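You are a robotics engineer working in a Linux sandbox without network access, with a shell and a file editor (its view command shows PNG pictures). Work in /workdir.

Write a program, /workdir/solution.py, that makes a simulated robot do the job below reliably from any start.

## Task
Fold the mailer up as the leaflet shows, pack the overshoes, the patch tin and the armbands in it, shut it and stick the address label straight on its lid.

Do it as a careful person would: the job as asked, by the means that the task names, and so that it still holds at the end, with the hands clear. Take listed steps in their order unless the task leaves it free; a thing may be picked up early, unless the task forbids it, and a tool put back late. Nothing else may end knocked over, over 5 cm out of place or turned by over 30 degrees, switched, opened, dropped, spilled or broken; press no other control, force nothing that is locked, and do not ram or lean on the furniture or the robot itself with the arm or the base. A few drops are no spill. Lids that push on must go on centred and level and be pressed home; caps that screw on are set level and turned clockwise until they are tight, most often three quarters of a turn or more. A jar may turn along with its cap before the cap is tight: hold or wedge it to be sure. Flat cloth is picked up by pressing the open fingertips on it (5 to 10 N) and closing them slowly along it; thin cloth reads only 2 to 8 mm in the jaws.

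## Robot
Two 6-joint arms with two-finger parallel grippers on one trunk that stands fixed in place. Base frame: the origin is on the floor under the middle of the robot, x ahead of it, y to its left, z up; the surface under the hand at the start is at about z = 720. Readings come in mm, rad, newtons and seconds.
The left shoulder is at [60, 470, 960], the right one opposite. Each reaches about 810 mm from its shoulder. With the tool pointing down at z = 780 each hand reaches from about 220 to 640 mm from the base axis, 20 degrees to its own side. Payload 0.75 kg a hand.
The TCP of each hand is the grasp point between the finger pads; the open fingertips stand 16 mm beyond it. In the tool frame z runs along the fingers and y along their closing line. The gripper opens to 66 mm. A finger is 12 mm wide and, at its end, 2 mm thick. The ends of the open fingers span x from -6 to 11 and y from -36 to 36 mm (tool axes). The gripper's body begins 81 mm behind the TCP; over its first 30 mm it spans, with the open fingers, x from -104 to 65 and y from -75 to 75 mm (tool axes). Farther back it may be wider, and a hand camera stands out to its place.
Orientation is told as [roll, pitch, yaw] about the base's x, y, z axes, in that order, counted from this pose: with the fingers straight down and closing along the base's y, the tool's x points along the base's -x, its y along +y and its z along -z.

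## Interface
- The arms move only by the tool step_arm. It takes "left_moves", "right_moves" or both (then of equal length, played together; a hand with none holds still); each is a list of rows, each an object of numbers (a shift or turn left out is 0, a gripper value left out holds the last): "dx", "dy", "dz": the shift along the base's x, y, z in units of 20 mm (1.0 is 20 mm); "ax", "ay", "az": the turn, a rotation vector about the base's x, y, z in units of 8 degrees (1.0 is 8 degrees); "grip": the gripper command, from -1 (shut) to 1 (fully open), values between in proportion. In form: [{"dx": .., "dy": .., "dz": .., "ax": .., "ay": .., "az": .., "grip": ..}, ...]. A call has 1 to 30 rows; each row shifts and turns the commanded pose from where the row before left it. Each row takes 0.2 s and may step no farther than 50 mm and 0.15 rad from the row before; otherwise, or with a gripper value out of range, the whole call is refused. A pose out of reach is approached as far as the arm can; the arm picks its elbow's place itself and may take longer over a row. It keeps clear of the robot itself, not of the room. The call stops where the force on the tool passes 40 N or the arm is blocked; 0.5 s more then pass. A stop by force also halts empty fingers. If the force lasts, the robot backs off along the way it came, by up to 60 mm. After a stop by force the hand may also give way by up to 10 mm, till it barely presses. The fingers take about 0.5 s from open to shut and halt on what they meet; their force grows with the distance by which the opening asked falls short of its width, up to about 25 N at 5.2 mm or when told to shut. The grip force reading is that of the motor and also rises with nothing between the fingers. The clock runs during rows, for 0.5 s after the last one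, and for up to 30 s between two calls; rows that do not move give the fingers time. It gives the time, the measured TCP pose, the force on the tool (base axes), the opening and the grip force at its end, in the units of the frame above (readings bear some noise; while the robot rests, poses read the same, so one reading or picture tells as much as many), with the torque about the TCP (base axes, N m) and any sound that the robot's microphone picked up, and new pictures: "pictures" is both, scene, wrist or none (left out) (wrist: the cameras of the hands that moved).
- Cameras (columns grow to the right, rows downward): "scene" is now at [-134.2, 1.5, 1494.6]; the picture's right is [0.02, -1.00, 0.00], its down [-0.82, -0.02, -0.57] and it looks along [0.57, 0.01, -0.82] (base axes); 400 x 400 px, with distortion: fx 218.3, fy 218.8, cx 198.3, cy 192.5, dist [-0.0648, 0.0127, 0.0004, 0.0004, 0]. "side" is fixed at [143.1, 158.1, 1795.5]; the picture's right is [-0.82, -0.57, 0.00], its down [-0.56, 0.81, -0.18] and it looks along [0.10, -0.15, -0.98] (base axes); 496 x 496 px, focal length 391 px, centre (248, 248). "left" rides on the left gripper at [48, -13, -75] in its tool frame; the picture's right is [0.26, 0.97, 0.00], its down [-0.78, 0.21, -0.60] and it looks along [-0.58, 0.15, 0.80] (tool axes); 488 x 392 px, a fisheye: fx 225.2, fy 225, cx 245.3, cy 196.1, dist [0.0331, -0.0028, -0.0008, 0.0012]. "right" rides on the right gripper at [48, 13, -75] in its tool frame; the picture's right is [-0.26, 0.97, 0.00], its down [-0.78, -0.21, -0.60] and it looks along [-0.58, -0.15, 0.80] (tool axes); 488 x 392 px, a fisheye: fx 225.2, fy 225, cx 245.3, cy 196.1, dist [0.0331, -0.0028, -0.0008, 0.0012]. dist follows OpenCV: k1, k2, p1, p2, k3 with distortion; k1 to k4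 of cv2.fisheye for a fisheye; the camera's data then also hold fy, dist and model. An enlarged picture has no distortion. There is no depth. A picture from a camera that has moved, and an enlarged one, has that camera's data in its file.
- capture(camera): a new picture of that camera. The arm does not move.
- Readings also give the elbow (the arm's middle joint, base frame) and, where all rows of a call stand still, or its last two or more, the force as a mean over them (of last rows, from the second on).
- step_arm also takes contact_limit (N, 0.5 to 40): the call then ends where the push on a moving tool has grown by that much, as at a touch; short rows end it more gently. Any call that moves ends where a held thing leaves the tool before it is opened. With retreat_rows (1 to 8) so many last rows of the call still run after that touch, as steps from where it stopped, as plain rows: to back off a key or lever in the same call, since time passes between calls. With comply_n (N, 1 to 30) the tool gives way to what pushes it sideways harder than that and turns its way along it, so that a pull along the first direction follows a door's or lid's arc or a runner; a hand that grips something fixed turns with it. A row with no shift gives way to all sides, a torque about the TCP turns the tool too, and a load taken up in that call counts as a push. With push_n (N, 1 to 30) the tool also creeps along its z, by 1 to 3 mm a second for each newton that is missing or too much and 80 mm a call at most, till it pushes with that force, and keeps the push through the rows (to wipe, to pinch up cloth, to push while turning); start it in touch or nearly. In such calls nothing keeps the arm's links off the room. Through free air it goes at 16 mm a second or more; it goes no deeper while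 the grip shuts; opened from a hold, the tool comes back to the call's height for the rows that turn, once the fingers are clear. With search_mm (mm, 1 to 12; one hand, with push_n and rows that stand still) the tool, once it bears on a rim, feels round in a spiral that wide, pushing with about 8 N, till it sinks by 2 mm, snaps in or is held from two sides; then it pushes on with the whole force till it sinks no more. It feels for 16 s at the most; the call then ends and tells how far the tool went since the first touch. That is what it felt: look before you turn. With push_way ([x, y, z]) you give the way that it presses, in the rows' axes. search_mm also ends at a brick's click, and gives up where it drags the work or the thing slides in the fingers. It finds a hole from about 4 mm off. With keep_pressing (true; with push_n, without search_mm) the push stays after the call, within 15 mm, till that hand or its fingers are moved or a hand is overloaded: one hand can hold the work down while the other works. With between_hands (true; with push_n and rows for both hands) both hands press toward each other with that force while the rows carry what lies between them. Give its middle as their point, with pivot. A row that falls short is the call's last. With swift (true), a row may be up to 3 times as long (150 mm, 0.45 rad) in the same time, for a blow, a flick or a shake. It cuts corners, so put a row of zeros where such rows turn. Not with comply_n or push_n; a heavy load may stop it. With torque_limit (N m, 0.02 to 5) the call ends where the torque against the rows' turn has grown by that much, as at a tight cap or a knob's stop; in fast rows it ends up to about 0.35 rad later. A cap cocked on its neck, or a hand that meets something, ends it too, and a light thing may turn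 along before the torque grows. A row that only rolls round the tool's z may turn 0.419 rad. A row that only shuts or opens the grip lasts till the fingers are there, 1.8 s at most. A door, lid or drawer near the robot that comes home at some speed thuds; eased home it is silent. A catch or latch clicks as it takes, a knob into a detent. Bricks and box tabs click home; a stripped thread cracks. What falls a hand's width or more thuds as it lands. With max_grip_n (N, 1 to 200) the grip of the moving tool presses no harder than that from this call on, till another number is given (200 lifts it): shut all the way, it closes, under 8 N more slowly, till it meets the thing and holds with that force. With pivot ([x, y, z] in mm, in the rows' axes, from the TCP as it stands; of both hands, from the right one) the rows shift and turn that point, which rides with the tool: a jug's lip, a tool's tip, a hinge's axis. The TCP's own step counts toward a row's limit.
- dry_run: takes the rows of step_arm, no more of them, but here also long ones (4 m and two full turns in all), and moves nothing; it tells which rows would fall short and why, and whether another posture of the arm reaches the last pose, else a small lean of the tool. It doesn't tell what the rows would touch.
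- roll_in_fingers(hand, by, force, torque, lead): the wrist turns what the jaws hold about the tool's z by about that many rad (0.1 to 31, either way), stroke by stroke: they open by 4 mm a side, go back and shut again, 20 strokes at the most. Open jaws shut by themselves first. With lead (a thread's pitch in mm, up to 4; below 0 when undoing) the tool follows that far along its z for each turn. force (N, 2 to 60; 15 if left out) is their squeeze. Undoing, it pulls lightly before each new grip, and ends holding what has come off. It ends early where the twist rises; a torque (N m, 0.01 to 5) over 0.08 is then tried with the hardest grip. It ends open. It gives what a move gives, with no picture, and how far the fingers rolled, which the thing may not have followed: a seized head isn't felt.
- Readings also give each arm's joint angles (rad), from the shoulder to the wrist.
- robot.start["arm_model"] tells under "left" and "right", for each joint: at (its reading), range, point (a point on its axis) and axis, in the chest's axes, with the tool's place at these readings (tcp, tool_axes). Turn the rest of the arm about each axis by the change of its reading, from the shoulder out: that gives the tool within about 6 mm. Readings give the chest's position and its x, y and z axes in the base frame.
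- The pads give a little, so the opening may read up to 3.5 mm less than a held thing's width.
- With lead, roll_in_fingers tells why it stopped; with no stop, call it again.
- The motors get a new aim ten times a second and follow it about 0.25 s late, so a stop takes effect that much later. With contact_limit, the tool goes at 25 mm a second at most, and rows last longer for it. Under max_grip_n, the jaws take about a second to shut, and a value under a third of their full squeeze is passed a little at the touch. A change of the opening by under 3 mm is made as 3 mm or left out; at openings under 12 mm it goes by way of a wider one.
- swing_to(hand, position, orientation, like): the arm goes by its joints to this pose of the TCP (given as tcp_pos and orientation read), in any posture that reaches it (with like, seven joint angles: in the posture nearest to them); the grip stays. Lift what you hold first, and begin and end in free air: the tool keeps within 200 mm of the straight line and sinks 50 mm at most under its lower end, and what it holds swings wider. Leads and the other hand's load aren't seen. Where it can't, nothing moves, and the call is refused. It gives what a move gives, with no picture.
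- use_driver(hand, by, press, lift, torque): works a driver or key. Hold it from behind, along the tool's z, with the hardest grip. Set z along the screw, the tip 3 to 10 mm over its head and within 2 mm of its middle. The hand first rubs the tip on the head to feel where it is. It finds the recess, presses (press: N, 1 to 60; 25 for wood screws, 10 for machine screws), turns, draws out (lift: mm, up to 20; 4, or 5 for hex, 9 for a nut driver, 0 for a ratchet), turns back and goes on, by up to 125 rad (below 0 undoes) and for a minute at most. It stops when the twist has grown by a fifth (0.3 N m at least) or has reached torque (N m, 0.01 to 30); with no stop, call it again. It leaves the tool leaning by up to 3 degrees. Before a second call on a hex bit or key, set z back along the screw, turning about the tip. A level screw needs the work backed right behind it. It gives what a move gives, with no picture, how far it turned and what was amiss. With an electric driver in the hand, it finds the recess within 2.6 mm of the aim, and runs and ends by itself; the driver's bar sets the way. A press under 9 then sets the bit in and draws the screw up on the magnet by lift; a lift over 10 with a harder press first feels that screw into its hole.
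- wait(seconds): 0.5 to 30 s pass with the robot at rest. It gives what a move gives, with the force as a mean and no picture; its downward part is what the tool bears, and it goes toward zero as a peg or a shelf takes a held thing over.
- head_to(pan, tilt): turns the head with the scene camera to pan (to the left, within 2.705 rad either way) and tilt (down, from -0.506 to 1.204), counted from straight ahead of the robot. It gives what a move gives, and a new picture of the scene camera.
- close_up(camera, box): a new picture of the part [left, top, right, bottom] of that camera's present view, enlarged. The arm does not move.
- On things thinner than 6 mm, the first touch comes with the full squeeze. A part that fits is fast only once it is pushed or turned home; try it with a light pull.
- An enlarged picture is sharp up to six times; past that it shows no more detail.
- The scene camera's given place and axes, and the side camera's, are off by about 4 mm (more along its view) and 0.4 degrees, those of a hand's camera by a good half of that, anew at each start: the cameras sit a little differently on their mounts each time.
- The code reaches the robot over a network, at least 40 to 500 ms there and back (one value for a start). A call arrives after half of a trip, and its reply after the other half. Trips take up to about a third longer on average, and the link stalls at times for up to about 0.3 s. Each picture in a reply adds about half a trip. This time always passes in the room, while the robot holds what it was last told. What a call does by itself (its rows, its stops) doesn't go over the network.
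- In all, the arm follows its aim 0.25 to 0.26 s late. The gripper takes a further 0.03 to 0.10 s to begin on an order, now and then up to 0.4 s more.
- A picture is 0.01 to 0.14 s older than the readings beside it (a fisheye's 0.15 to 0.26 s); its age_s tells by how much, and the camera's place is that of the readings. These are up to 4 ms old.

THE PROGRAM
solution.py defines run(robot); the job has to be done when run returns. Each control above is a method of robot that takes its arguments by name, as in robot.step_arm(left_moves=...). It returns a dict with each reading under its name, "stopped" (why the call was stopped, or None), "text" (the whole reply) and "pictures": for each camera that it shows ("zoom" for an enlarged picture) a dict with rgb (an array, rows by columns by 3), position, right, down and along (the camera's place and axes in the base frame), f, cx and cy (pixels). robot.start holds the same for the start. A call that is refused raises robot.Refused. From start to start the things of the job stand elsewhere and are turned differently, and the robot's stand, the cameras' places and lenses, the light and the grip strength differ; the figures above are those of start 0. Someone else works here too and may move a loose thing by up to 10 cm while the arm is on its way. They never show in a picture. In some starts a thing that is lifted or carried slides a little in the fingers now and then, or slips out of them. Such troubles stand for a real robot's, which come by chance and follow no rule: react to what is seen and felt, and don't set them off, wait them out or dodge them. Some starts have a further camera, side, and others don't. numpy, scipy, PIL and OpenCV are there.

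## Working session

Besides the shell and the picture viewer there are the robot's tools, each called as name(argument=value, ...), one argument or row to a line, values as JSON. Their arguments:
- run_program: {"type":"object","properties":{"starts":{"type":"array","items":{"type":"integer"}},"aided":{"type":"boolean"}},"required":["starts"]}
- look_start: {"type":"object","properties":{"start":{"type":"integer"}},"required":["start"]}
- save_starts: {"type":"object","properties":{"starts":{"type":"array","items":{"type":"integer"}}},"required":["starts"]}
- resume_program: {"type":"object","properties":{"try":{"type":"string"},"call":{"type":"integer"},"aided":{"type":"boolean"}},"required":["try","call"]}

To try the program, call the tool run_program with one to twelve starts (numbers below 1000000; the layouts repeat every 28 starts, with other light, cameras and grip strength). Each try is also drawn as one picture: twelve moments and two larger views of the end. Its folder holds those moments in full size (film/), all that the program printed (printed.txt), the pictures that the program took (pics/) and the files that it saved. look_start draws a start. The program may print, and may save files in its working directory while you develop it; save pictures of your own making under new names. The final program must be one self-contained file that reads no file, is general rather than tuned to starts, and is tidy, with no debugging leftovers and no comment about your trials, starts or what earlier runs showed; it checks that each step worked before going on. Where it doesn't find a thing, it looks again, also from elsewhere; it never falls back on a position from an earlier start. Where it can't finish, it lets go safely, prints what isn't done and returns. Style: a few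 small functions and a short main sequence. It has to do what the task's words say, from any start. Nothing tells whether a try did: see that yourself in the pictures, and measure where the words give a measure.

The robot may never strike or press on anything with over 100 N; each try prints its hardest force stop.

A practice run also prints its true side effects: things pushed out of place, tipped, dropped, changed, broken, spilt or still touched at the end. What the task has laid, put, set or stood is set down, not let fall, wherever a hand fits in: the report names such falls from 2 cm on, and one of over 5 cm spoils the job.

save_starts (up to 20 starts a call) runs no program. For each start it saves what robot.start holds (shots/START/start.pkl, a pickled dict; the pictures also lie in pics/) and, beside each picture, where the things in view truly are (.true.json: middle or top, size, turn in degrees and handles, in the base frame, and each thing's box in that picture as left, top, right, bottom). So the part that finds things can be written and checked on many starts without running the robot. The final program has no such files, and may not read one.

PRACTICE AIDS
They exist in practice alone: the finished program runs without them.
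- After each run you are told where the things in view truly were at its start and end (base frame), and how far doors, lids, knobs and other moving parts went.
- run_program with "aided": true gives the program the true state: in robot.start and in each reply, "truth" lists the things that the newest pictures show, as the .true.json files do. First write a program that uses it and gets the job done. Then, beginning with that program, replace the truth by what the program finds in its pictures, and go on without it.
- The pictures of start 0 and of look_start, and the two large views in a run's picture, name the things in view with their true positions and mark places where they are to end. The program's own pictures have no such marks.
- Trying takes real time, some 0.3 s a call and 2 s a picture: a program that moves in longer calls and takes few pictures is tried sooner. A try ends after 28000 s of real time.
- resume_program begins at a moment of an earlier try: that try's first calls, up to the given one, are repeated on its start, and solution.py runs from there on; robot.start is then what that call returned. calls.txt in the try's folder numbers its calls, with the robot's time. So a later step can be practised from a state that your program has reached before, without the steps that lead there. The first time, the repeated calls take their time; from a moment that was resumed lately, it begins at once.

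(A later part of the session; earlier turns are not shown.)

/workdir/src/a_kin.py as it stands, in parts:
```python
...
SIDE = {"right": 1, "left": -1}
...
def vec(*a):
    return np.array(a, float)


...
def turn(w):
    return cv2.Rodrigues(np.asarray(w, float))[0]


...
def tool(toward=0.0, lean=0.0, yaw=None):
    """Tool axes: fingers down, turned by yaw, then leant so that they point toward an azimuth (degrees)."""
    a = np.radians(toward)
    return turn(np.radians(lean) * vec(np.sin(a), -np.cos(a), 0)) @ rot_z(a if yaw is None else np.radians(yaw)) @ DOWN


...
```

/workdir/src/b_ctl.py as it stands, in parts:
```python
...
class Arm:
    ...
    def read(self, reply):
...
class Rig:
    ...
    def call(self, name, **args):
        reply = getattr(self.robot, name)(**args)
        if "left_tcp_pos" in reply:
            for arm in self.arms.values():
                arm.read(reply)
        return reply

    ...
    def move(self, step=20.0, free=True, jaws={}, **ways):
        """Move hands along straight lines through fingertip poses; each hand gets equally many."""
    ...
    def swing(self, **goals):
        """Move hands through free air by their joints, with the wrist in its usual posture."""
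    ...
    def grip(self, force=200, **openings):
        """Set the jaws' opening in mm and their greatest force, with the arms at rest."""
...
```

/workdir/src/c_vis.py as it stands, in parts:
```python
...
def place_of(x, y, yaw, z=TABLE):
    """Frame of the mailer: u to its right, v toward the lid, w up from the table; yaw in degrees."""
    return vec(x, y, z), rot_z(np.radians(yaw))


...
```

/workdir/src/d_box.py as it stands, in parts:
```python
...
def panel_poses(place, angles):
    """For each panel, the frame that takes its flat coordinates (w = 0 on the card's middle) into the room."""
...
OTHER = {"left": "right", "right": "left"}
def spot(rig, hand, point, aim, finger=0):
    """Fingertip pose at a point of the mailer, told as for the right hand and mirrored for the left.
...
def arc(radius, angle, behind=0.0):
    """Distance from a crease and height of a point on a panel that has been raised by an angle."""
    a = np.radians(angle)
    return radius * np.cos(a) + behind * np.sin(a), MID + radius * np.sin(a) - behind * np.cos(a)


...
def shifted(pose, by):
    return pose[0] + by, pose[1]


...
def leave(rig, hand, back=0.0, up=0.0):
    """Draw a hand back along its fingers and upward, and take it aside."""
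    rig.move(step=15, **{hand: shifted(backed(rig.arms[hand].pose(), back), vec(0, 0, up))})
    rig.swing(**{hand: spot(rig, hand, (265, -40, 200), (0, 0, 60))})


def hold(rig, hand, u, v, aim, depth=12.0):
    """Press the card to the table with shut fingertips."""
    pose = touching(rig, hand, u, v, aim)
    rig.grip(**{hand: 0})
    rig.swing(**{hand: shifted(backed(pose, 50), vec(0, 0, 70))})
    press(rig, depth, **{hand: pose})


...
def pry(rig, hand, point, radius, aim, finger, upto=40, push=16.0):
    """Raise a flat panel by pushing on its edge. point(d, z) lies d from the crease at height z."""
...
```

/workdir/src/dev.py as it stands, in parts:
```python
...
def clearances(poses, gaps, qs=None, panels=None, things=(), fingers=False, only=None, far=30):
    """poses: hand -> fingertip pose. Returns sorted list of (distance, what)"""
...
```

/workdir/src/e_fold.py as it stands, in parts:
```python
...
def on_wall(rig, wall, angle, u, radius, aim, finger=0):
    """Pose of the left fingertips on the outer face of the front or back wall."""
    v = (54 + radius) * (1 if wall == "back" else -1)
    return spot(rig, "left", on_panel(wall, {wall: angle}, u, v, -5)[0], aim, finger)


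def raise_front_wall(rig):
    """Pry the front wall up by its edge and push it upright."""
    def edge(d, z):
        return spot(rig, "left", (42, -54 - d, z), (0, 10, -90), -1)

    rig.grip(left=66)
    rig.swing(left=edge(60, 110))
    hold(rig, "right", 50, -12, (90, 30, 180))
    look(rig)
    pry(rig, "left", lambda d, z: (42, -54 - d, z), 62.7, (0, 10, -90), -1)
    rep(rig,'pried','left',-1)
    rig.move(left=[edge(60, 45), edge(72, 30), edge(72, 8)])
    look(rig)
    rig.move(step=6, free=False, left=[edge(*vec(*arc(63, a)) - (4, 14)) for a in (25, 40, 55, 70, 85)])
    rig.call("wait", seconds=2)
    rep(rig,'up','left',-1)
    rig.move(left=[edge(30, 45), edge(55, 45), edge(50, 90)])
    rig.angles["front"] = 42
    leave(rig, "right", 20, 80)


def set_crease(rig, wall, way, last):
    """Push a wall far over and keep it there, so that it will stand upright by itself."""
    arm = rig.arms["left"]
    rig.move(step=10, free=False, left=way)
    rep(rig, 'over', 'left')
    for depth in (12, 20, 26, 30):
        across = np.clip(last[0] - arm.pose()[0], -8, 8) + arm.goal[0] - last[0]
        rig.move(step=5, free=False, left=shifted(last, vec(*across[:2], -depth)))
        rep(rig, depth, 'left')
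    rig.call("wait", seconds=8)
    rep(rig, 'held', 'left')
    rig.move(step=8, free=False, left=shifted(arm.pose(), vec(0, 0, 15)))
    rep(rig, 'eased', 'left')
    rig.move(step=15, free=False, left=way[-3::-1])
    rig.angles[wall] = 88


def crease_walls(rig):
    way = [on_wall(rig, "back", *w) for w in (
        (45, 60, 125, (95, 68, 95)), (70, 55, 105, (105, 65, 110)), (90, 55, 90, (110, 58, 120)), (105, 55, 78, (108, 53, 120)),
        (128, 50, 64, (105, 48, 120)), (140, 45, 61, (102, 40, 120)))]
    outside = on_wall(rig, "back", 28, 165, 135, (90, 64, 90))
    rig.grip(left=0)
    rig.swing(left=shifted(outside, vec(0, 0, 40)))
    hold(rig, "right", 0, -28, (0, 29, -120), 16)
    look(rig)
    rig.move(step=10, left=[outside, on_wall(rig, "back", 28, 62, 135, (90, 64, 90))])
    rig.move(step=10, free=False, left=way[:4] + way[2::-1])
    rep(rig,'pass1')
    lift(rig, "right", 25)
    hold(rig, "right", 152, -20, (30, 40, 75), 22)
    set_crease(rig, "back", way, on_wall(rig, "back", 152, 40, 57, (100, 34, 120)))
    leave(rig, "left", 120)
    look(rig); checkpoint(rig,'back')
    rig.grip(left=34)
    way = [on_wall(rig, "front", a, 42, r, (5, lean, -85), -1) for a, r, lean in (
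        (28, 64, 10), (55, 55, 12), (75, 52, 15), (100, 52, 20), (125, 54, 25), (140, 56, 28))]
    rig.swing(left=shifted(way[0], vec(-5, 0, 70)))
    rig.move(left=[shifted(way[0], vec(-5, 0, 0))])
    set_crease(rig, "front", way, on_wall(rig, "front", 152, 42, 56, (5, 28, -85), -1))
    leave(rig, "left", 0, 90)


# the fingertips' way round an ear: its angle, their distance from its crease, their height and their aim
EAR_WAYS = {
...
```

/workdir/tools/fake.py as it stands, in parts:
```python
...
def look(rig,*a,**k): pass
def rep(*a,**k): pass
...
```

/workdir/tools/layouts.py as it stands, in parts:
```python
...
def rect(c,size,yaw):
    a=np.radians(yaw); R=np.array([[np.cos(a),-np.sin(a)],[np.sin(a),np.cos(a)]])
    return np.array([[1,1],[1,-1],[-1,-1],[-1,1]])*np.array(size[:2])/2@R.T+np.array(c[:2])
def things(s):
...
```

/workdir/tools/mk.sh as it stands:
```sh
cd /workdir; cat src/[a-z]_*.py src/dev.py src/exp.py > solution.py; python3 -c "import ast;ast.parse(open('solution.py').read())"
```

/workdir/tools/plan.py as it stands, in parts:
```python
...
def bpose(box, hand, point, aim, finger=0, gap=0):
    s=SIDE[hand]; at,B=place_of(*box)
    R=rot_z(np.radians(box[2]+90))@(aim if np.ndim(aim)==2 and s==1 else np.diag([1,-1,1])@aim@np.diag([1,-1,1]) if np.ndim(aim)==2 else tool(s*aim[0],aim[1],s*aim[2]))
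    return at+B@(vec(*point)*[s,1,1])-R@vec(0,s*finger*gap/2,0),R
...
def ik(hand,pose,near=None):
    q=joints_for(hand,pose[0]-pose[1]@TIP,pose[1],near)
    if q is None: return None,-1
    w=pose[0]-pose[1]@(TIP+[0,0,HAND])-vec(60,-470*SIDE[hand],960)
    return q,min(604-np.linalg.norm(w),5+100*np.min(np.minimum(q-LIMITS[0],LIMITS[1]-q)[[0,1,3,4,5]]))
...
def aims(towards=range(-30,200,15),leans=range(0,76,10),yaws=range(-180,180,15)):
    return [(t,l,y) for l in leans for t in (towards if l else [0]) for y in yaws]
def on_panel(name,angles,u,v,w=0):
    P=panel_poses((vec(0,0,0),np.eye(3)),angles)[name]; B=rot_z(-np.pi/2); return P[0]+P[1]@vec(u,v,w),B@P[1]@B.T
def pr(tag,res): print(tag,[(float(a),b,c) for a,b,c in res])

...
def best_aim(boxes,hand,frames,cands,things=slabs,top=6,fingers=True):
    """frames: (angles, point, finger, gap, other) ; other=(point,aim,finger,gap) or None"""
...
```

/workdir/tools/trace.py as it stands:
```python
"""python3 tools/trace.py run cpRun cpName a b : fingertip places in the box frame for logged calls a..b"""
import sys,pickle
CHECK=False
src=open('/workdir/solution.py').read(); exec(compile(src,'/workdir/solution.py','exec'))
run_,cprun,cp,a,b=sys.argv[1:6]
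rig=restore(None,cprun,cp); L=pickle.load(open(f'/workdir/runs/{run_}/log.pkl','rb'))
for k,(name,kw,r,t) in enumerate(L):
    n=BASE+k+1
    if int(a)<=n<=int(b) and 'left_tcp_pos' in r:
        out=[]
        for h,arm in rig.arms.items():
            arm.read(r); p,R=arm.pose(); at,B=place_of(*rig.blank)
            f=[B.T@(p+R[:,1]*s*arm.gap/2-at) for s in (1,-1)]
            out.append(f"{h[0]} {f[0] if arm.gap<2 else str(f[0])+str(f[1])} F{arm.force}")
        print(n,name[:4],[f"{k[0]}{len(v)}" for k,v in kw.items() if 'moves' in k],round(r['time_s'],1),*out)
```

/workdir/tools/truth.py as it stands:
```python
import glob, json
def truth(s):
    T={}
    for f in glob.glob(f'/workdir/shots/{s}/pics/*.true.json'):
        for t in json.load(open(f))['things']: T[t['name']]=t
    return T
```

```bash
cd /workdir && cat > /tmp/p1.py <<'EOF'
exec(open('/workdir/tools/plan.py').read())
boxes=[(375,45,-90),(375,-20,-90)]
for U,A in ((0,(0,10,-90)),(0,(0,10,90)),(25,(0,10,-90))):
  for V in (5,20,35):
    fr=[({'back':38,'front':f},(-U,V,7),0,0,((u,v,z),A,-1 if A[2]<0 else 1,g)) for f,u,v,z,g in ((85,40,-55,45,40),(40,U,-80,32,50),(0,U,-110,0,50))]
    pr((U,A,V),best_aim(boxes,'right',fr,aims(range(60,135,15),range(25,56,10),range(-180,180,30)),top=3))
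EOF
time python3 /tmp/p1.py
```

```text
(0, (0, 10, -90), 5) [(7.6, (120, 35, -90), 'rail-lid0'), (4.4, (105, 45, 30), 'Lfinger-rail1'), (4.0, (105, 45, 60), 'Lfish-rail1')]
(0, (0, 10, -90), 20) [(8.7, (105, 35, -90), 'Lfish-rail1'), (4.3, (90, 45, 30), 'Lfinger-rail1'), (3.3, (105, 25, -90), 'Lfish-rail1')]
(0, (0, 10, -90), 35) [(10.0, (90, 45, 90), 'Lrail-d4051'), (5.9, (75, 45, 0), 'Lrail-rail1'), (5.6, (90, 25, -90), 'Lfish-rail1')]
(0, (0, 10, 90), 5) [(6.6, (120, 35, -90), 'Lfinger-rail1'), (3.3, (105, 35, -90), 'Lrail-stalk1'), (1.8, (105, 45, 60), 'Lfinger-rail1')]
(0, (0, 10, 90), 20) [(11.4, (105, 35, -90), 'Lfinger-rail1'), (1.5, (105, 45, 30), 'rail-back ear0'), (1.0, (120, 25, -60), 'Lrail-stalk1')]
(0, (0, 10, 90), 35) [(10.6, (90, 35, -90), 'Lfinger-rail2'), (5.5, (90, 45, 90), 'd405-Lrail0'), (5.0, (105, 35, 90), 'rail-lid0')]
(25, (0, 10, -90), 5) [(2.3, (105, 45, 30), 'rail-Lfish0'), (0.7, (120, 35, -90), 'Lfish-rail0'), (0.4, (90, 45, 0), 'Lfinger-rail1')]
(25, (0, 10, -90), 20) [(8.2, (105, 35, -90), 'Lfish-rail0'), (1.5, (105, 45, 30), 'rail-back0'), (0.5, (105, 45, 90), 'rail-lid0')]
(25, (0, 10, -90), 35) [(5.9, (75, 45, 0), 'Lrail-rail1'), (5.6, (90, 35, -90), 'Lfish-rail1'), (5.0, (105, 35, 90), 'rail-lid0')]
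real	0m28.794s
user	0m28.106s
sys	0m0.687s
```

```bash
cd /workdir && cat >> tools/plan.py <<'EOF'
def joint_score(boxes,frames,things=slabs):
    """frames: (angles, {hand:(point,aim,finger,gap)})"""
    worst=(99,'')
    for box in boxes:
        for k,(angles,hands) in enumerate(frames):
            poses={h:bpose(box,h,*a) for h,a in hands.items()}; gaps={h:(a[3] if len(a)>3 else 0) for h,a in hands.items()}
            iks={h:ik(h,x) for h,x in poses.items()}
            c=clearances(poses,gaps,{h:v[0] for h,v in iks.items()},panel_poses(place_of(*box),angles),things(box),far=25)
            worst=min(worst,(round(float(c[0][0]),1),c[0][1].replace('right','R').replace('left','L')+str(k)),(round(float(min(v[1] for v in iks.values())),1),'ik'+str(k)))
    return worst
def climb(f,x,steps,iters=150,seed=0,lo=None,hi=None):
    rng=np.random.default_rng(seed); x=np.array(x,float); best=f(x)
    for it in range(iters):
        y=np.round(x+rng.normal(size=len(x))*steps*(rng.random(len(x))<.5)*rng.choice([.4,1,2]))
        if lo is not None: y=np.clip(y,lo,hi)
        v=f(y)
        if v[0]>best[0]: x,best=y,v
    print([int(k) for k in x],best); return x
EOF
cat > /tmp/p1.py <<'EOF'
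exec(open('/workdir/tools/plan.py').read())
boxes=[(372,45,-90),(372,-20,-90)]
for yaw,fi in ((-90,-1),(90,1)):
    def f(x):
        side=np.radians(x[5]); R=turn(vec(side,0,0))@tool(0,10,yaw)
        H=((x[3],x[4],7),tuple(x[:3]),0,0)
        return joint_score(boxes,[({'back':38,'front':f},{'right':H,'left':((u,v,z),R,fi,g)}) for f,u,v,z,g in ((85,x[6],-55,45,40),(40,0,-80,32,50),(0,0,-114,0,50))])
    climb(f,[100,35,-90,0,25,8,40],[6,4,8,4,5,3,5],250,lo=[60,10,-180,-5,-10,0,25],hi=[130,55,180,12,42,14,55])
EOF
time python3 /tmp/p1.py
```

```text
[100, 35, -90, 0, 25, 0, 40] (4.9, 'L rail-deck2')
[100, 35, -90, 0, 25, 0, 40] (4.9, 'L rail-deck2')
real	0m30.849s
user	0m30.031s
sys	0m0.870s
```

```bash
cd /workdir && sed -i 's/372/382/g; s/(40,0,-80,32,50),(0,0,-114,0,50)/(40,0,-80,32,60),(0,0,-114,0,60)/' /tmp/p1.py && time python3 /tmp/p1.py
```

```text
[86, 35, -92, 12, 40, 12, 55] (18.8, 'R rail-R wing0')
[99, 32, -101, 10, 22, 14, 33] (18.7, 'R rail-R wing0')
real	0m28.642s
user	0m27.949s
sys	0m0.763s
```

```bash
cd /workdir && python3 tools/trace.py 030_start9 029_start9 dragged 174 183 | cut -c1-150; ls runs/030_start9/pics | tail -8; cat tools/mont.py | head -20; P=$(ls runs/030_start9/pics/*_zoom.png | tail -6); python3 tools/mont.py /tmp/m.png 3 400 $P
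```

```text
174 step ['l2'] 325.5 r [140.4 -26.    4.5] F[-2.  -5.2 27.1] l [-268.3  -37.6  202.1] F[10.7 -5.5 -2.4]
175 step ['l10'] 328.4 r [140.3 -26.    4.5] F[-1.2 -4.1 26.6] l [-151.3   98.1  123.6] F[-14.    4.5   1.7]
176 step ['l7'] 330.5 r [140.3 -26.    4.5] F[-2.3 -4.3 27.8] l [-124.3   83.6   38. ] F[ 4.5 -2.   4.1]
177 step ['l30'] 337.3 r [140.8 -25.8   4.4] F[-4.1 -4.9 29.2] l [-100.1   37.5   41. ] F[11.4 18.9 11.9]
178 step ['l8'] 339.6 r [141.6 -26.    4.2] F[-5.3 -7.3 30.2] l [-79.4  63.7  37.6] F[10.2 25.9 -0.9]
179 wait [] 346.2 r [141.8 -26.1   4.3] F[-4.3 -7.5 30.7] l [-78.9  63.9  38.2] F[10.4 23.  -1.5]
181 step ['l13'] 349.9 r [140.  -27.2   4.5] F[-3.9 -7.1 25.6] l [-116.6   22.2   41.6] F[-2.1  0.5 -7. ]
182 step ['l6'] 351.8 r [139.8 -27.1   4.5] F[-4.9 -6.8 27.4] l [-128.4   18.3  116.8] F[ 6.8 -6.3 -7.3]
183 step ['l9'] 354.3 r [139.8 -27.2   4.4] F[-3.5 -5.4 26.1] l [-265.8  -35.2  206.2] F[-1.2 -0.5 -7.9]
221_zoom.json
221_zoom.png
225_zoom.json
225_zoom.png
232_zoom.json
232_zoom.png
236_zoom.json
236_zoom.png
import sys
from PIL import Image, ImageDraw
def mont(files,out,cols=3,size=None,label=True):
    ims=[Image.open(f).convert('RGB') for f in files]
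    if size: ims=[i.resize((size,int(size*i.height/i.width)),Image.LANCZOS) for i in ims]
    w=max(i.width for i in ims); h=max(i.height for i in ims)
    rows=(len(ims)+cols-1)//cols
    M=Image.new('RGB',(w*cols,h*rows))
    for k,i in enumerate(ims):
        if label: ImageDraw.Draw(i).text((3,3),files[k].split('/')[-1][:-4],fill=(255,255,0))
        M.paste(i,((k%cols)*w,(k//cols)*h))
    M.save(out)
if __name__=='__main__':
    mont(sys.argv[4:],sys.argv[1],int(sys.argv[2]),int(sys.argv[3]) or None)
```

View /tmp/m.png

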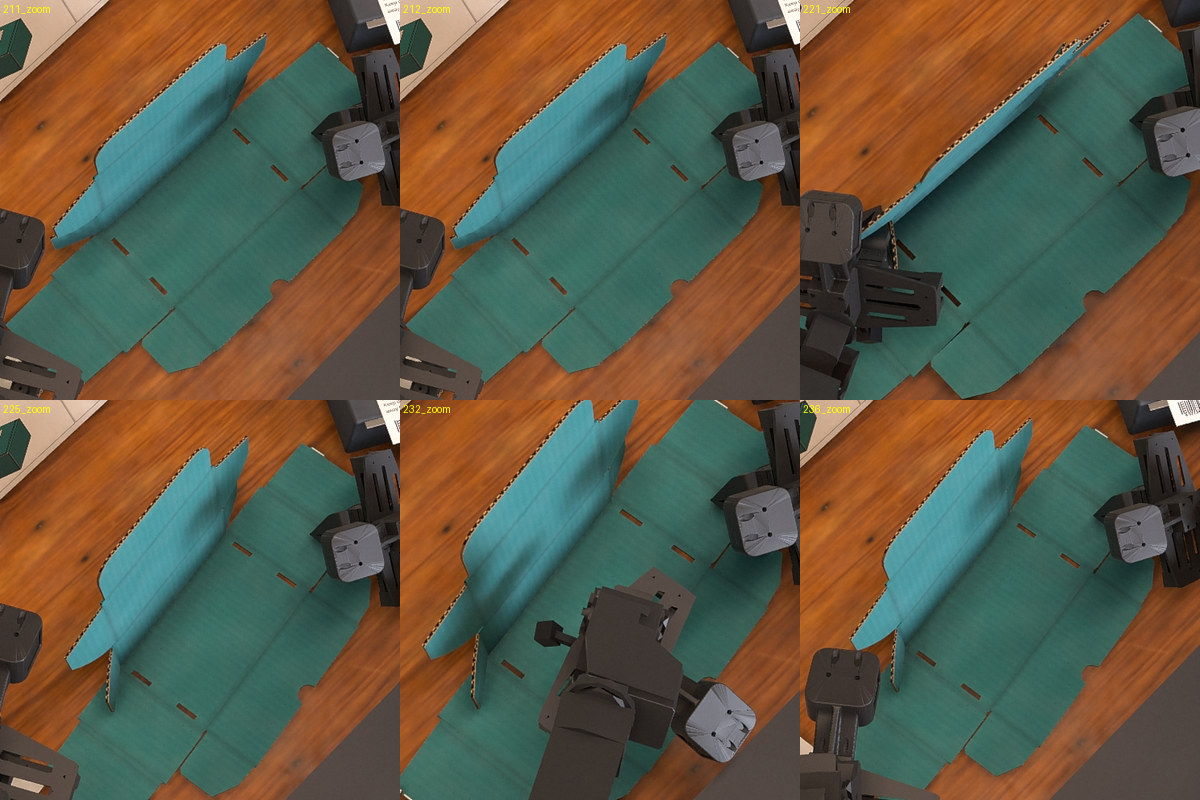

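```bash
cd /workdir && cat > /tmp/p2.py <<'EOF'
exec(open('/workdir/tools/plan.py').read())
import sys
boxes=[(382,40,-90),(365,-20,-90)]
mode=sys.argv[1]
def frames(a,r,z,g,aim):
    p=on_panel('right back ear',{'back':74,'right back ear':a},90+r,54+z,-6)[0]
    return [({'back':b,'front':80,'right back ear':max(a,-22),'right wing':w},{'right':(p,aim,FI if g else 0,g)}) for b,w in ((66,-3),(84,5))]
FI=int(sys.argv[2])
if mode=='shut': way=((-38,44,25,0),(0,44,25,0),(35,43,25,0),(70,42,25,0),(105,41,25,0),(135,40,25,0),(160,40,25,0))
else: way=((-38,44,25,66),(0,44,25,66),(35,43,25,45),(70,42,25,15),(105,41,25,0),(135,40,25,0),(160,40,25,0))
x=[100,30,90]
for w in way:
    x0=np.array(x,float)
    def f(y):
        s=joint_score(boxes,frames(*w,tuple(y))); return (min(s[0],18)-0.05*np.linalg.norm(y-x0),s)
    x=climb(f,x,[8,4,10],70,lo=[0,0,-180],hi=[140,65,180])
EOF
(python3 /tmp/p2.py shut 0 > /tmp/o1 &  python3 /tmp/p2.py open -1 > /tmp/o2; wait; python3 /tmp/p2.py open 1 >/tmp/o3); cat /tmp/o1; echo; cat /tmp/o2; echo; cat /tmp/o3; python3 -c "
exec(open('/workdir/tools/plan.py').read()); print(tool(90,30,90)[:,1])"
```

```text
[103, 30, 81] (np.float64(3.9256583509747434), (4.4, 'R d405-flap0'))
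[94, 26, 60] (np.float64(2.34025864952568), (3.5, 'R fish-FEEDER0'))
[82, 24, 25] (np.float64(10.04729926863511), (11.9, 'R d405-R wing0'))
[67, 41, 49] (np.float64(10.149242598078082), (11.8, 'R rail-FEEDER0'))
[67, 48, 57] (np.float64(17.468492709363268), (20.3, 'R stalk-FEEDER0'))
[67, 56, 58] (np.float64(17.596887112585073), (18.7, 'R d405-R wing1'))
[67, 60, 60] (np.float64(9.176393202250022), (9.4, 'R rail-R front ear0'))

[107, 33, 87] (np.float64(4.390732361406378), (4.8, 'R fish-FEEDER0'))
[107, 27, 88] (np.float64(4.495861873485088), (4.8, 'R d405-R wing1'))
[80, 27, 79] (np.float64(11.97697505292423), (13.4, 'R fish-FEEDER0'))
[73, 34, 71] (np.float64(16.86360389693211), (17.5, 'R d405-flap1'))
[67, 48, 70] (np.float64(17.23678312387631), (18.3, 'R stalk-FEEDER0'))
[66, 56, 57] (np.float64(16.535147072961085), (17.3, 'R fish-R front ear0'))
[66, 60, 58] (np.float64(10.193844718719117), (10.4, 'R rail-R front ear0'))

[115, 30, 83] (np.float64(5.572352732137658), (6.4, 'R fish-FEEDER0'))
[120, 24, 83] (np.float64(3.109487516204667), (3.5, 'R d405-flap0'))
[120, 29, 83] (np.float64(4.85), (5.1, 'R d405-R wing0'))
[119, 45, 83] (np.float64(4.09843902290593), (4.9, 'R d405-R wing1'))
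[77, 48, 72] (np.float64(12.623994485301106), (14.8, 'R stalk-FEEDER0'))
[66, 56, 57] (np.float64(16.28757716343417), (17.3, 'R fish-R front ear0'))
[66, 60, 58] (np.float64(10.193844718719117), (10.4, 'R rail-R front ear0'))
[-1.  0.  0.]
```

```bash
cd /workdir && cat > /tmp/p3.py <<'EOF'
import sys; sys.path.insert(0,'/workdir/tools')
from layouts import *
rows=[]
for s in range(28):
    T,o=things(s)
    def pts(n):
        P=rect(*o[n][1:]); return np.vstack([np.linspace(a,b,80) for a,b in zip(P,np.roll(P,-1,0))])
    B,F=pts('small order board'),pts('label feeder')
    row=[]
    for xc in (300,320,340,380):
        w=B[np.abs(B[:,0]-xc)<58]; hi=(w[:,1].min() if len(w) else 700)-226-22
        y=min(hi,110)
        f=lambda a,b:(int(y-F[(F[:,0]>xc+a)&(F[:,0]<xc+b)][:,1].max()) if ((F[:,0]>xc+a)&(F[:,0]<xc+b)).any() else 999)
        row.append((int(y),f(0,130),f(-55,55)))
    rows.append((min(r[1] for r in row),s,row))
for r in sorted(rows)[:14]: print(r[1],r[2])
print('min y',[min(r[2][k][0] for r in rows) for k in range(4)])
EOF
python3 /tmp/p3.py
```

```text
9 [(12, 215, 266), (12, 215, 228), (12, 215, 215), (12, 215, 215)]
12 [(110, 287, 298), (54, 230, 239), (51, 228, 234), (46, 222, 223)]
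13 [(20, 244, 287), (16, 234, 271), (12, 230, 256), (5, 223, 225)]
11 [(20, 255, 999), (20, 243, 285), (20, 233, 275), (20, 231, 252)]
10 [(1, 289, 311), (-10, 272, 294), (-21, 260, 277), (-45, 236, 241)]
22 [(110, 306, 999), (108, 294, 999), (91, 277, 999), (58, 244, 244)]
5 [(110, 252, 999), (110, 251, 999), (110, 250, 254), (110, 248, 252)]
27 [(110, 267, 305), (110, 257, 295), (110, 252, 285), (110, 252, 265)]
3 [(-60, 285, 303), (-75, 269, 269), (-92, 253, 253), (-94, 260, 251)]
23 [(110, 304, 322), (69, 260, 277), (69, 259, 273), (69, 259, 263)]
7 [(110, 263, 999), (110, 262, 266), (110, 261, 265), (110, 260, 263)]
0 [(79, 377, 377), (-31, 266, 266), (-31, 266, 266), (-31, 278, 266)]
1 [(110, 282, 999), (110, 278, 999), (110, 274, 999), (110, 266, 281)]
16 [(-20, 272, 280), (-20, 270, 278), (-20, 269, 276), (-20, 269, 271)]
min y [-60, -75, -92, -94]
```

```bash
cd /workdir && cat > /tmp/p2.py <<'EOF'
exec(open('/workdir/tools/plan.py').read())
import sys
boxes=[(382,40,-90),(365,-20,-90)]
mode=sys.argv[1]
def frames(a,r,z,g,aim):
    p=on_panel('right back ear',{'back':76,'right back ear':a},90+r,54+z,-6)[0]
    return [({'back':b,'front':80,'right back ear':max(a,-22),'right wing':w},{'right':(p,aim,FI if g else 0,g)}) for b,w in ((70,-3),(84,4))]
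FI=int(sys.argv[2])
if mode=='shut': way=((-38,44,40,0),(0,44,40,0),(35,43,36,0),(70,42,30,0))
else: way=((-38,44,40,66),(0,44,40,66),(35,43,36,45),(70,42,30,15))
for x in ([100,30,90],[90,20,-90],[100,25,0],[100,25,180]):
  print('from',x)
  if mode=='open' and x[2]%180==0: continue
  fi=FI; FI=-1 if x[2]>0 else 1
  for w in way:
    x0=np.array(x,float)
    def f(y):
        s=joint_score(boxes,frames(*w,tuple(y))); return (round(float(min(s[0],18)-0.05*np.linalg.norm(y-x0)),1),s)
    x=climb(f,x,[8,4,10],70,lo=[0,0,-280],hi=[140,65,280])
EOF
(python3 /tmp/p2.py shut 0 > /tmp/o1 &  python3 /tmp/p2.py open -1 > /tmp/o2; wait); cat /tmp/o1; echo; cat /tmp/o2
```

```text
from [100, 30, 90]
[89, 34, 83] (6.2, (6.9, 'R fish-FEEDER0'))
[89, 29, 90] (6.8, (7.2, 'R fish-FEEDER0'))
[82, 29, 91] (12.2, (12.6, 'R fish-FEEDER0'))
[72, 34, 75] (16.7, (17.7, 'R rail-R wing1'))
from [90, 20, -90]
[92, 20, -90] (1.0, (1.1, 'R fish-R wing0'))
[93, 25, -90] (3.1, (3.4, 'R fish-R wing1'))
[86, 26, -69] (6.1, (7.2, 'R rail-R wing1'))
[88, 26, -83] (3.6, (4.3, 'R rail-R wing1'))
from [100, 25, 0]
[101, 25, 0] (3.8, (3.8, 'R rail-R wing0'))
[114, 30, -14] (6.9, (7.9, 'R rail-R wing0'))
[64, 26, 6] (14.6, (17.3, 'R d405-R wing1'))
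[80, 30, -5] (12.2, (13.2, 'R d405-R wing1'))
from [100, 25, 180]
[100, 27, 172] (4.2, (4.6, 'R rail-R wing0'))
[99, 27, 172] (6.5, (6.5, 'R rail-R wing1'))
[112, 28, 172] (4.0, (4.7, 'R rail-R wing1'))
[113, 28, 167] (1.3, (1.6, 'R rail-R wing1'))

from [100, 30, 90]
[101, 36, 85] (8.1, (8.5, 'R fish-FEEDER0'))
[104, 34, 61] (13.6, (14.8, 'R fish-FEEDER0'))
[104, 38, 54] (13.8, (14.2, 'R rail-FEEDER0'))
[73, 36, 70] (15.5, (17.2, 'R fish-FEEDER0'))
from [90, 20, -90]
[90, 21, -91] (0.1, (0.2, 'R fish-R wing1'))
[61, 23, -74] (7.8, (9.5, 'R d405-FEEDER0'))
[86, 23, -95] (12.9, (14.5, 'R d405-FEEDER0'))
[59, 23, -114] (11.6, (13.3, 'R d405-FEEDER0'))
from [100, 25, 0]
from [100, 25, 180]
```

```bash
cd /workdir && cat > /tmp/p1.py <<'EOF'
exec(open('/workdir/tools/plan.py').read())
boxes=[(385,45,-90),(360,-20,-90)]
def ear(wall,b,a,r,z): return on_panel(f'right {wall} ear',{wall:b,f'right {wall} ear':a},90+r,(54+z)*(1 if wall=='back' else -1),-6)[0]
A={'back':92,'front':90,'right back ear':100,'right front ear':100}
def f(x):
    H=((x[3],x[4],7),tuple(x[:3]),0,0)
    return joint_score(boxes,[(A,{'right':H,'left':((62,30,42),(67,56,58))}),(A|{'back':70},{'right':H,'left':(ear('back',66,158,40,28),(67,59,60))}),
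      (A|{'front':70},{'right':H,'left':(ear('front',66,158,40,28),(x[5],x[6],x[7]))}),(A,{'right':H,'left':((62,-38,42),(x[5],x[6],x[7]))}),(A,{'right':H,'left':(ear('front',76,100,42,30),(x[5],x[6],x[7]))})])
for x0 in ([60,28,150,10,-10,90,15,180],[50,28,-150,10,-10,90,15,180]):
    climb(f,x0,[8,4,8,5,5,10,4,10],200,lo=[0,5,-250,-5,-35,30,0,120],hi=[130,55,250,45,42,150,30,240])
EOF
time python3 /tmp/p1.py
```

```text
[65, 16, 148, 18, -22, 88, 18, 184] (5.4, 'L d405-L wing0')
[35, 28, -156, 15, -11, 91, 15, 180] (5.4, 'L d405-L wing0')
real	0m41.858s
user	0m40.861s
sys	0m1.137s
```

```bash
cd /workdir && sed -i 's/((62,30,42),(67,56,58))/((62,25,42),(58,52,52))/' /tmp/p1.py && time python3 /tmp/p1.py; cat > /tmp/p4.py <<'EOF'
exec(open('/workdir/tools/plan.py').read())
boxes=[(385,45,-90),(360,-20,-90)]
def f(x): return joint_score(boxes,[({'back':b,'front':90,'right wing':4,'right back ear':-20,'right front ear':-20},{'right':((x[3],v,x[4]),tuple(x[:3]))}) for b,v in ((93,45),(72,64))])
for x0 in ([58,52,52,62,42],[20,40,180,40,42]): climb(f,x0,[8,4,8,5,3],150,lo=[0,5,-250,20,36],hi=[130,65,250,72,55])
EOF
python3 /tmp/p4.py
```

```text
[60, 28, 150, 10, -10, 91, 15, 184] (0.0, 'L fish-L front ear0')
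[50, 28, -150, 10, -10, 90, 15, 180] (0.0, 'L fish-L front ear0')
[57, 64, 41, 71, 55] (13.8, 'R d405-R wing0')
[1, 43, 179, 38, 50] (9.4, 'R fish-lid0')
real	0m40.649s
user	0m39.651s
sys	0m1.041s
```

```bash
cd /workdir && cat > /tmp/p1.py <<'EOF'
exec(open('/workdir/tools/plan.py').read())
boxes=[(385,45,-90),(360,-20,-90)]
def ear(wall,b,a,r,z): return on_panel(f'right {wall} ear',{wall:b,f'right {wall} ear':a},90+r,(54+z)*(1 if wall=='back' else -1),-6)[0]
A={'back':92,'front':90,'right back ear':100,'right front ear':100}
def f(x):
    H=((x[3],x[4],7),tuple(x[:3]),0,0); N=tuple(x[8:11])
    return joint_score(boxes,[(A,{'right':H,'left':((x[11],45,100),N)}),(A|{'back':73},{'right':H,'left':((x[11],81,100),N)}),(A|{'back':68,'left front ear':-20},{'right':H,'left':(ear('back',66,158,40,28),(67,59,60))}),
      (A|{'front':70,'back':74},{'right':H,'left':(ear('front',66,158,40,28),(x[5],x[6],x[7]))}),(A,{'right':H,'left':((62,-38,42),(x[5],x[6],x[7]))})])
import sys
x0=[[60,28,150,10,-10,90,15,180,45,60,45,60],[40,28,-150,10,-10,90,15,180,45,60,90,60]][int(sys.argv[1])]
climb(f,x0,[8,4,8,5,5,10,4,10,8,5,10,5],350,lo=[0,5,-250,-5,-35,30,0,120,0,20,-200,20],hi=[130,55,250,45,42,150,30,240,100,80,200,75])
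EOF
python3 /tmp/p1.py 0 & python3 /tmp/p1.py 1; wait
```

```text
[37, 25, -147, 31, -13, 99, 12, 168, 20, 58, 74, 64] (14.8, 'L rail-L front ear2')
[70, 18, 143, 18, -22, 80, 26, 158, 31, 63, 53, 64] (14.3, 'R fish-R front ear3')
```

```bash
cd /workdir && python3 - <<'EOF'
s=open('src/e_fold.py').read()
a=s.index('def raise_front_wall'); b=s.index("def set_crease")
s=s[:a]+'''def raise_front_wall(rig):
    """Pry the front wall up at its notch and push it upright."""
    def edge(d, z, u=0):
        return spot(rig, "left", (u, -54 - d, z), (50, 15, -90), -1)

    rig.grip(left=62)
    rig.swing(left=edge(58, 110))
    hold(rig, "right", 6, 35, (88, 35, -92), 16)
    look(rig)
    pry(rig, "left", lambda d, z: (0, -54 - d, z), 52, (50, 15, -90), -1)
    rep(rig,'pried','left',-1)
    rig.move(left=[edge(60, 45), edge(69, 35, 40), edge(69, 9, 40)])
    look(rig)
    rig.move(step=6, free=False, jaws={"left": 40}, left=[edge(*vec(*arc(63, a)) - (4 - a / 8, 14), 40) for a in (25, 40, 55, 70, 85, 103)])
    rig.call("wait", seconds=2)
    rep(rig,'up','left',-1)
    rig.move(left=[edge(20, 50, 40), edge(50, 50, 40), edge(50, 90, 40)])
    rig.angles["front"] = 50
    leave(rig, "right", 20, 80)


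'''+s[b:]
s=s.replace('(28, 64, 10), (55, 55, 12)','(38, 62, 10), (55, 55, 12)').replace('''    rig.swing(left=shifted(way[0], vec(-5, 0, 70)))
    rig.move(left=[shifted(way[0], vec(-5, 0, 0))])
''','''    rig.swing(left=shifted(way[0], vec(0, 0, 70)))
    rig.move(left=way[0])
''')
s=s.replace('''    leave(rig, "left", 0, 90)
''','''    leave(rig, "left", 0, 90)
    leave(rig, "right", 20, 80)
''')
a=s.index("# the fingertips' way round an ear")
s=s[:a]+'''# the fingertips' way round an ear: the wall's and the ear's angle, their place on the ear, and their aim
EAR_WAYS = {
    "back": ((76, -38, 44, 40, (89, 34, 83)), (77, 0, 44, 40, (89, 30, 88)), (80, 35, 43, 36, (82, 29, 88)), (78, 70, 42, 30, (72, 34, 75)),
             (72, 105, 41, 28, (67, 48, 60)), (68, 135, 40, 28, (67, 56, 58)), (64, 158, 40, 28, (67, 59, 60))),
    "front": ((76, -38, 42, 30, (90, 10, 180)), (77, 0, 42, 30, (90, 10, 180)), (80, 35, 42, 30, (90, 10, 180)), (78, 70, 41, 28, (90, 12, 175)),
              (72, 105, 40, 28, (90, 16, 170)), (68, 135, 40, 28, (85, 22, 165)), (64, 158, 40, 28, (80, 26, 158)))}


def on_ear(rig, hand, wall, tilt, angle, radius, height, aim):
    """Pose of the fingertips on the outer face of an ear."""
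    name, v = f"right {wall} ear", (54 + height) * (1 if wall == "back" else -1)
    return spot(rig, hand, on_panel(name, {wall: tilt, name: angle}, 90 + radius, v, -6)[0], aim)


def fold_ear(rig, hand, wall):
    """Swing an ear round its crease and keep it there for a while."""
    way = [on_ear(rig, hand, wall, *w) for w in EAR_WAYS[wall]]
    over = [on_ear(rig, hand, wall, tilt, angle, 50, 62, aim) for tilt, angle, _, _, aim in EAR_WAYS[wall][2::-1]]
    rig.swing(**{hand: shifted(over[0], vec(0, 0, 50))})
    rig.move(step=15, **{hand: over + way[:1]})
    rig.move(step=8, free=False, **{hand: way[1:]})
    rig.call("wait", seconds=6)
    rep(rig,wall+' ear',hand)
    rig.move(step=12, **{hand: way[-2:1:-1] + [shifted(over[0], vec(0, 0, 50))]})
    rig.angles[f"{hand} {wall} ear"] = 90
    look(rig)


def lean_walls_out(rig, hand):
    """Tip the front and back wall outward, so that the ears swing clear of the card below."""
    back = [spot(rig, hand, (64, v, z), (31, 63, 53)) for v, z in ((10, 130), (40, 100), (81, 100))]
    front = [spot(rig, hand, (62, v, z), (80, 20, 165)) for v, z in ((-30, 110), (-35, 42), (-62, 42))]
    for way in (back, front):
        rig.swing(**{hand: way[0]})
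        rig.move(step=10, free=False, **{hand: way[1:] + way[1::-1]})
    rig.angles.update(back=74, front=74)
    look(rig)


def set_walls_upright(rig):
    back = [on_wall(rig, "back", *w) for w in ((52, 160, 105, (95, 66, 95)), (52, 55, 105, (105, 65, 110)), (93, 55, 90, (110, 58, 120)))]
    front = [on_wall(rig, "front", a, 45, r, (90, 12, 180)) for a, r in ((52, 110), (48, 50), (92, 48))]
    for way in (front, back):
        rig.swing(left=shifted(way[0], vec(0, 0, 20)))
        rig.move(step=10, free=False, left=way + way[1::-1])
    rig.angles.update(back=90, front=90)
    look(rig)


def fold_ears(rig):
    rig.grip(left=0, right=0)
    for hand in ("right", "left"):
        hold(rig, OTHER[hand], 18, -22, (70, 18, 143), 16)
        look(rig)
        if hand == "right":
            lean_walls_out(rig, hand)
        for wall in EAR_WAYS:
            fold_ear(rig, hand, wall)
        if hand == "left":
            set_walls_upright(rig)
        leave(rig, hand, 20, 30)
        leave(rig, OTHER[hand], 60, 60)
'''
open('src/e_fold.py','w').write(s)
EOF
python3 tools/fake.py "
rig.blank=place_at(rig,382); rig.angles={'back':38}
raise_front_wall(rig); crease_walls(rig); rig.blank=rig.blank-[8,0,0]; fold_ears(rig)"
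```

```text
press:664<hold:682 R d405-R top 4@27x6; R d405-R outer 4@27x6; R d405-R inner 5@27x4; L rail-L front ear 0@0x6; L rail-front 3@0x6; R rail-R front ear 1@0x6; R rail-front 3@0x6; R fish-R front ear 5@27x4; R fish-label feeder 4@12x1; R leant -10@27x1; R d405-R front ear 3@27x1; R d405-front 4@27x1
set_crease:785<crease_walls:813 L fish-L wing 5@0x6
fold_ear:845<fold_ears:883 R d405-deck 3@0x6; L d405-deck 3@0x6
fold_ear:846<fold_ears:883 R d405-deck 4@0x6; L d405-deck 4@0x6
set_walls_upright:870<fold_ears:885 L finger-R d405 0@0x6; L rail-R d405 -11@0x6; L rail-L wing 0@0x6; L fish-L wing 3@0x6; L stalk-L wing 4@0x6
set_walls_upright:869<fold_ears:885 swing L finger-L front ear 0@0x5; L rail-L wing 0@3x5; L finger-front 6@3x1; L finger-L wing 0@9x3
crease_walls:808 L leant -8@20x2
leave:673<crease_walls:823 R fish-label feeder 4@12x1
press:663<hold:682 R leant -9@27x1
lift:709<crease_walls:811 R leant -6@27x1
time 260
```

```bash
cd /workdir && cat > /tmp/p1.py <<'EOF'
exec(open('/workdir/tools/plan.py').read())
boxes=[(385,45,-90),(360,-20,-90)]
A={f'{h} {w} ear':90 for h in SIDE for w in ('front','back')}
H=((18,-22,7),(70,18,143),0,0)
def P(w,a,u,r): return on_panel(w,{w:a},u,(54+r)*(1 if w=='back' else -1),-5)[0]
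def f(x): return joint_score(boxes,[(A|{'back':65,'front':max(a,60)},{'right':H,'left':(P('front',a,x[3],48),tuple(x[:3]))}) for a in (45,70,92)])
climb(f,[90,35,90,70],[8,4,10,4],120,lo=[0,0,-200,30],hi=[130,65,200,76])
def f(x): return joint_score(boxes,[(A|{'back':max(a,60),'front':90,'left wing':-4},{'right':H,'left':(P('back',a,x[3],x[4]),tuple(x[:3]))}) for a in (50,70,93)])
climb(f,[105,62,110,55,100],[8,4,10,4,5],120,lo=[0,0,-200,30,70],hi=[130,70,200,70,110])
EOF
python3 /tmp/p1.py
```

```text
[100, 35, 91, 75] (14.4, 'R rail-R front ear0')
[112, 60, 121, 63, 110] (15.5, 'R fish-lid2')
```

```bash
cd /workdir && python3 - <<'EOF'
s=open('src/e_fold.py').read()
s=s.replace('((76, -38, 42, 30, (90, 10, 180)), (77, 0, 42, 30, (90, 10, 180)), (80, 35, 42, 30,','((76, -38, 42, 40, (90, 10, 180)), (77, 0, 42, 36, (90, 10, 180)), (80, 35, 42, 32,')
a=s.index('def set_walls_upright'); b=s.index('def fold_ears')
s=s[:a]+'''def set_walls_upright(rig):
    back = [on_wall(rig, "back", a, u, 108, (112, 60, 121)) for a, u in ((52, 170), (52, 63), (93, 63))]
    front = [on_wall(rig, "front", a, u, 48, (100, 35, 91)) for a, u in ((45, 130), (45, 72), (92, 72))]
    for way in (front, back):
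        leave(rig, "left", 20, 30)
        rig.swing(left=shifted(way[0], vec(0, 0, 50)))
        rig.move(step=10, free=False, left=way + way[1::-1])
    rig.angles.update(back=90, front=90)
    look(rig)


'''+s[b:]
open('src/e_fold.py','w').write(s)
EOF
python3 tools/fake.py "
rig.blank=place_at(rig,374); rig.angles={'back':90,'front':90}; fold_ears(rig)"
```

```text
press:664<hold:682 L rail-L front ear 0@0x6; L rail-front 3@0x6; R rail-R front ear 1@0x6; R rail-front 3@0x6; R fish-R front ear 5@27x4
lean_walls_out:859<fold_ears:882 swing R finger-R wing 4@3x4
set_walls_upright:871<fold_ears:886 L fish-L wing 5@0x6; L leant -7@3x2
time 150
```

resume_program(
  try="029_start9",
  call=94,
  aided=true,
)

```text
start 9: the program ran to its end; ended at 371 s after 95 calls; force stops 1, the hardest at 40 N; side effects: mailer is still touched; mailer right back ear is still touched; picture: runs/031_start9/film.png
truly, at the start (base frame, mm): mailer middle [333.0, 29.0, 721.0], turned -91.0 degrees; overshoes middle [394.0, 490.0, 737.0], turned 93.0 degrees; mailer inside top [337.0, 29.0, 723.0], turned -91.0 degrees; patch tin middle [415.0, 392.0, 737.0], turned 9.0 degrees; armbands middle [418.0, 314.0, 737.0], turned 14.0 degrees; address label middle [368.0, -263.0, 795.0], turned -118.0 degrees; mailer front wall middle [247.0, 30.0, 721.0], turned to 0.0 degrees (shut 90.0, open 0.0); mailer right front ear middle [247.0, -83.0, 721.0], turned to -0.0 degrees (shut 90.0, open 0.0); small order board middle [408.0, 406.0, 724.0], turned 9.0 degrees; mailer right outer wall middle [331.0, -96.0, 721.0], turned to -0.0 degrees (shut 90.0, open 0.0); mailer back wall middle [418.0, 29.0, 721.0], turned to -0.0 degrees (shut 90.0, open 0.0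); mailer left front ear middle [250.0, 144.0, 721.0], turned to -0.0 degrees (shut 90.0, open 0.0); mailer left outer wall middle [334.0, 154.0, 721.0], turned to -0.0 degrees (shut 90.0, open 0.0); mailer right wall top middle [331.0, -130.0, 721.0], turned to 0.0 degrees (shut 90.0, open 0.0); mailer right back ear middle [416.0, -85.0, 721.0], turned to 0.0 degrees (shut 90.0, open 0.0); mailer left wall top middle [334.0, 189.0, 721.0], turned to 0.0 degrees (shut 90.0, open 0.0)
truly, at the end (base frame, mm): mailer middle [386.0, 23.0, 722.0], turned -86.0 degrees; overshoes middle [394.0, 490.0, 737.0], turned 93.0 degrees; mailer inside top [390.0, 24.0, 723.0], turned -86.0 degrees; patch tin middle [415.0, 392.0, 737.0], turned 9.0 degrees; armbands middle [418.0, 314.0, 737.0], turned 14.0 degrees; address label middle [368.0, -263.0, 795.0], turned -118.0 degrees; mailer right back ear middle [436.0, -86.0, 750.0], turned to 15.4 degrees (shut 90.0, open 0.0); mailer front wall middle [301.0, 17.0, 722.0], turned to 0.1 degrees (shut 90.0, open 0.0); mailer right wall top middle [397.0, -136.0, 722.0], turned to 1.9 degrees (shut 90.0, open 0.0); mailer right outer wall middle [395.0, -101.0, 722.0], turned to -0.4 degrees (shut 90.0, open 0.0); mailer right lid wing middle [427.0, -79.0, 836.0], turned to 0.1 degrees (shut 90.0, open 0.0); mailer right inner wall middle [400.0, -170.0, 723.0], turned to 0.8 degrees (shut 90.0, open 0.0); mailer back wall middle [434.0, 27.0, 753.0], turned to 99.8 degrees (shut 90.0, open 0.0); mailer left outer wall middle [377.0, 148.0, 722.0], turned to 0.4 degrees (shut 90.0, open 0.0); mailer left front ear middle [294.0, 131.0, 722.0], turned to 0.4 degrees (shut 90.0, open 0.0); mailer lid middle [420.0, 26.0, 835.0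], turned to 0.4 degrees (shut 90.0, open 0.0)
truly, parts that move: mailer front wall turns from 90 (shut) to 0 (open) degrees: 0 at the start, 0 to 10.2 on the way, 0.1 at the end; mailer right front ear turns from 90 (shut) to 0 (open) degrees: -0 at the start, -0 to 1.6 on the way, 1.1 at the end; mailer right outer wall turns from 90 (shut) to 0 (open) degrees: -0 at the start, -1.6 to 1.7 on the way, -0.4 at the end; mailer back wall turns from 90 (shut) to 0 (open) degrees: -0 at the start, -0 to 140.9 on the way, 99.8 at the end; mailer left front ear turns from 90 (shut) to 0 (open) degrees: -0 at the start, -0 to 0.4 on the way, 0.4 at the end; mailer left outer wall turns from 90 (shut) to 0 (open) degrees: -0 at the start, -0.3 to 0.8 on the way, 0.4 at the end; mailer right wall top turns from 90 (shut) to 0 (open) degrees: 0 at the start, 0 to 2.7 on the way, 1.9 at the end; mailer right back ear turns from 90 (shut) to 0 (open) degrees: 0 at the start, -9.8 to 15.4 on the way, 15.4 at the end
cp front1 115
cp back 151
cp walls 174
Traceback (most recent call last):
  File "solution.py", line 1067, in run
    fold_ears(rig); look(rig); checkpoint(rig,'ears')
    ~~~~~~~~~^^^^^
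  File "solution.py", line 884, in fold_ears
    fold_ear(rig, hand, wall)
    ~~~~~~~~^^^^^^^^^^^^^^^^^
  File "solution.py", line 846, in fold_ear
    rig.move(step=8, free=False, **{hand: way[1:]})
    ~~~~~~~~^^^^^^^^^^^^^^^^^^^^^^^^^^^^^^^^^^^^^^^
  File "solution.py", line 247, in move
    reply = self.play(paths, jaws)
  File "solution.py", line 1030, in _checked
    return _play(self, paths, jaws, **args)
  File "solution.py", line 224, in play
    raise Trouble("the arm was stopped: " + str(reply["stopped"] or "out of reach"))
<run_path>.Trouble: the arm was stopped: stopped in row 24 (right hand): the force on the tool passed its limit at 40 N (the readings are from after the stop); the commanded pose is now the measured one
```

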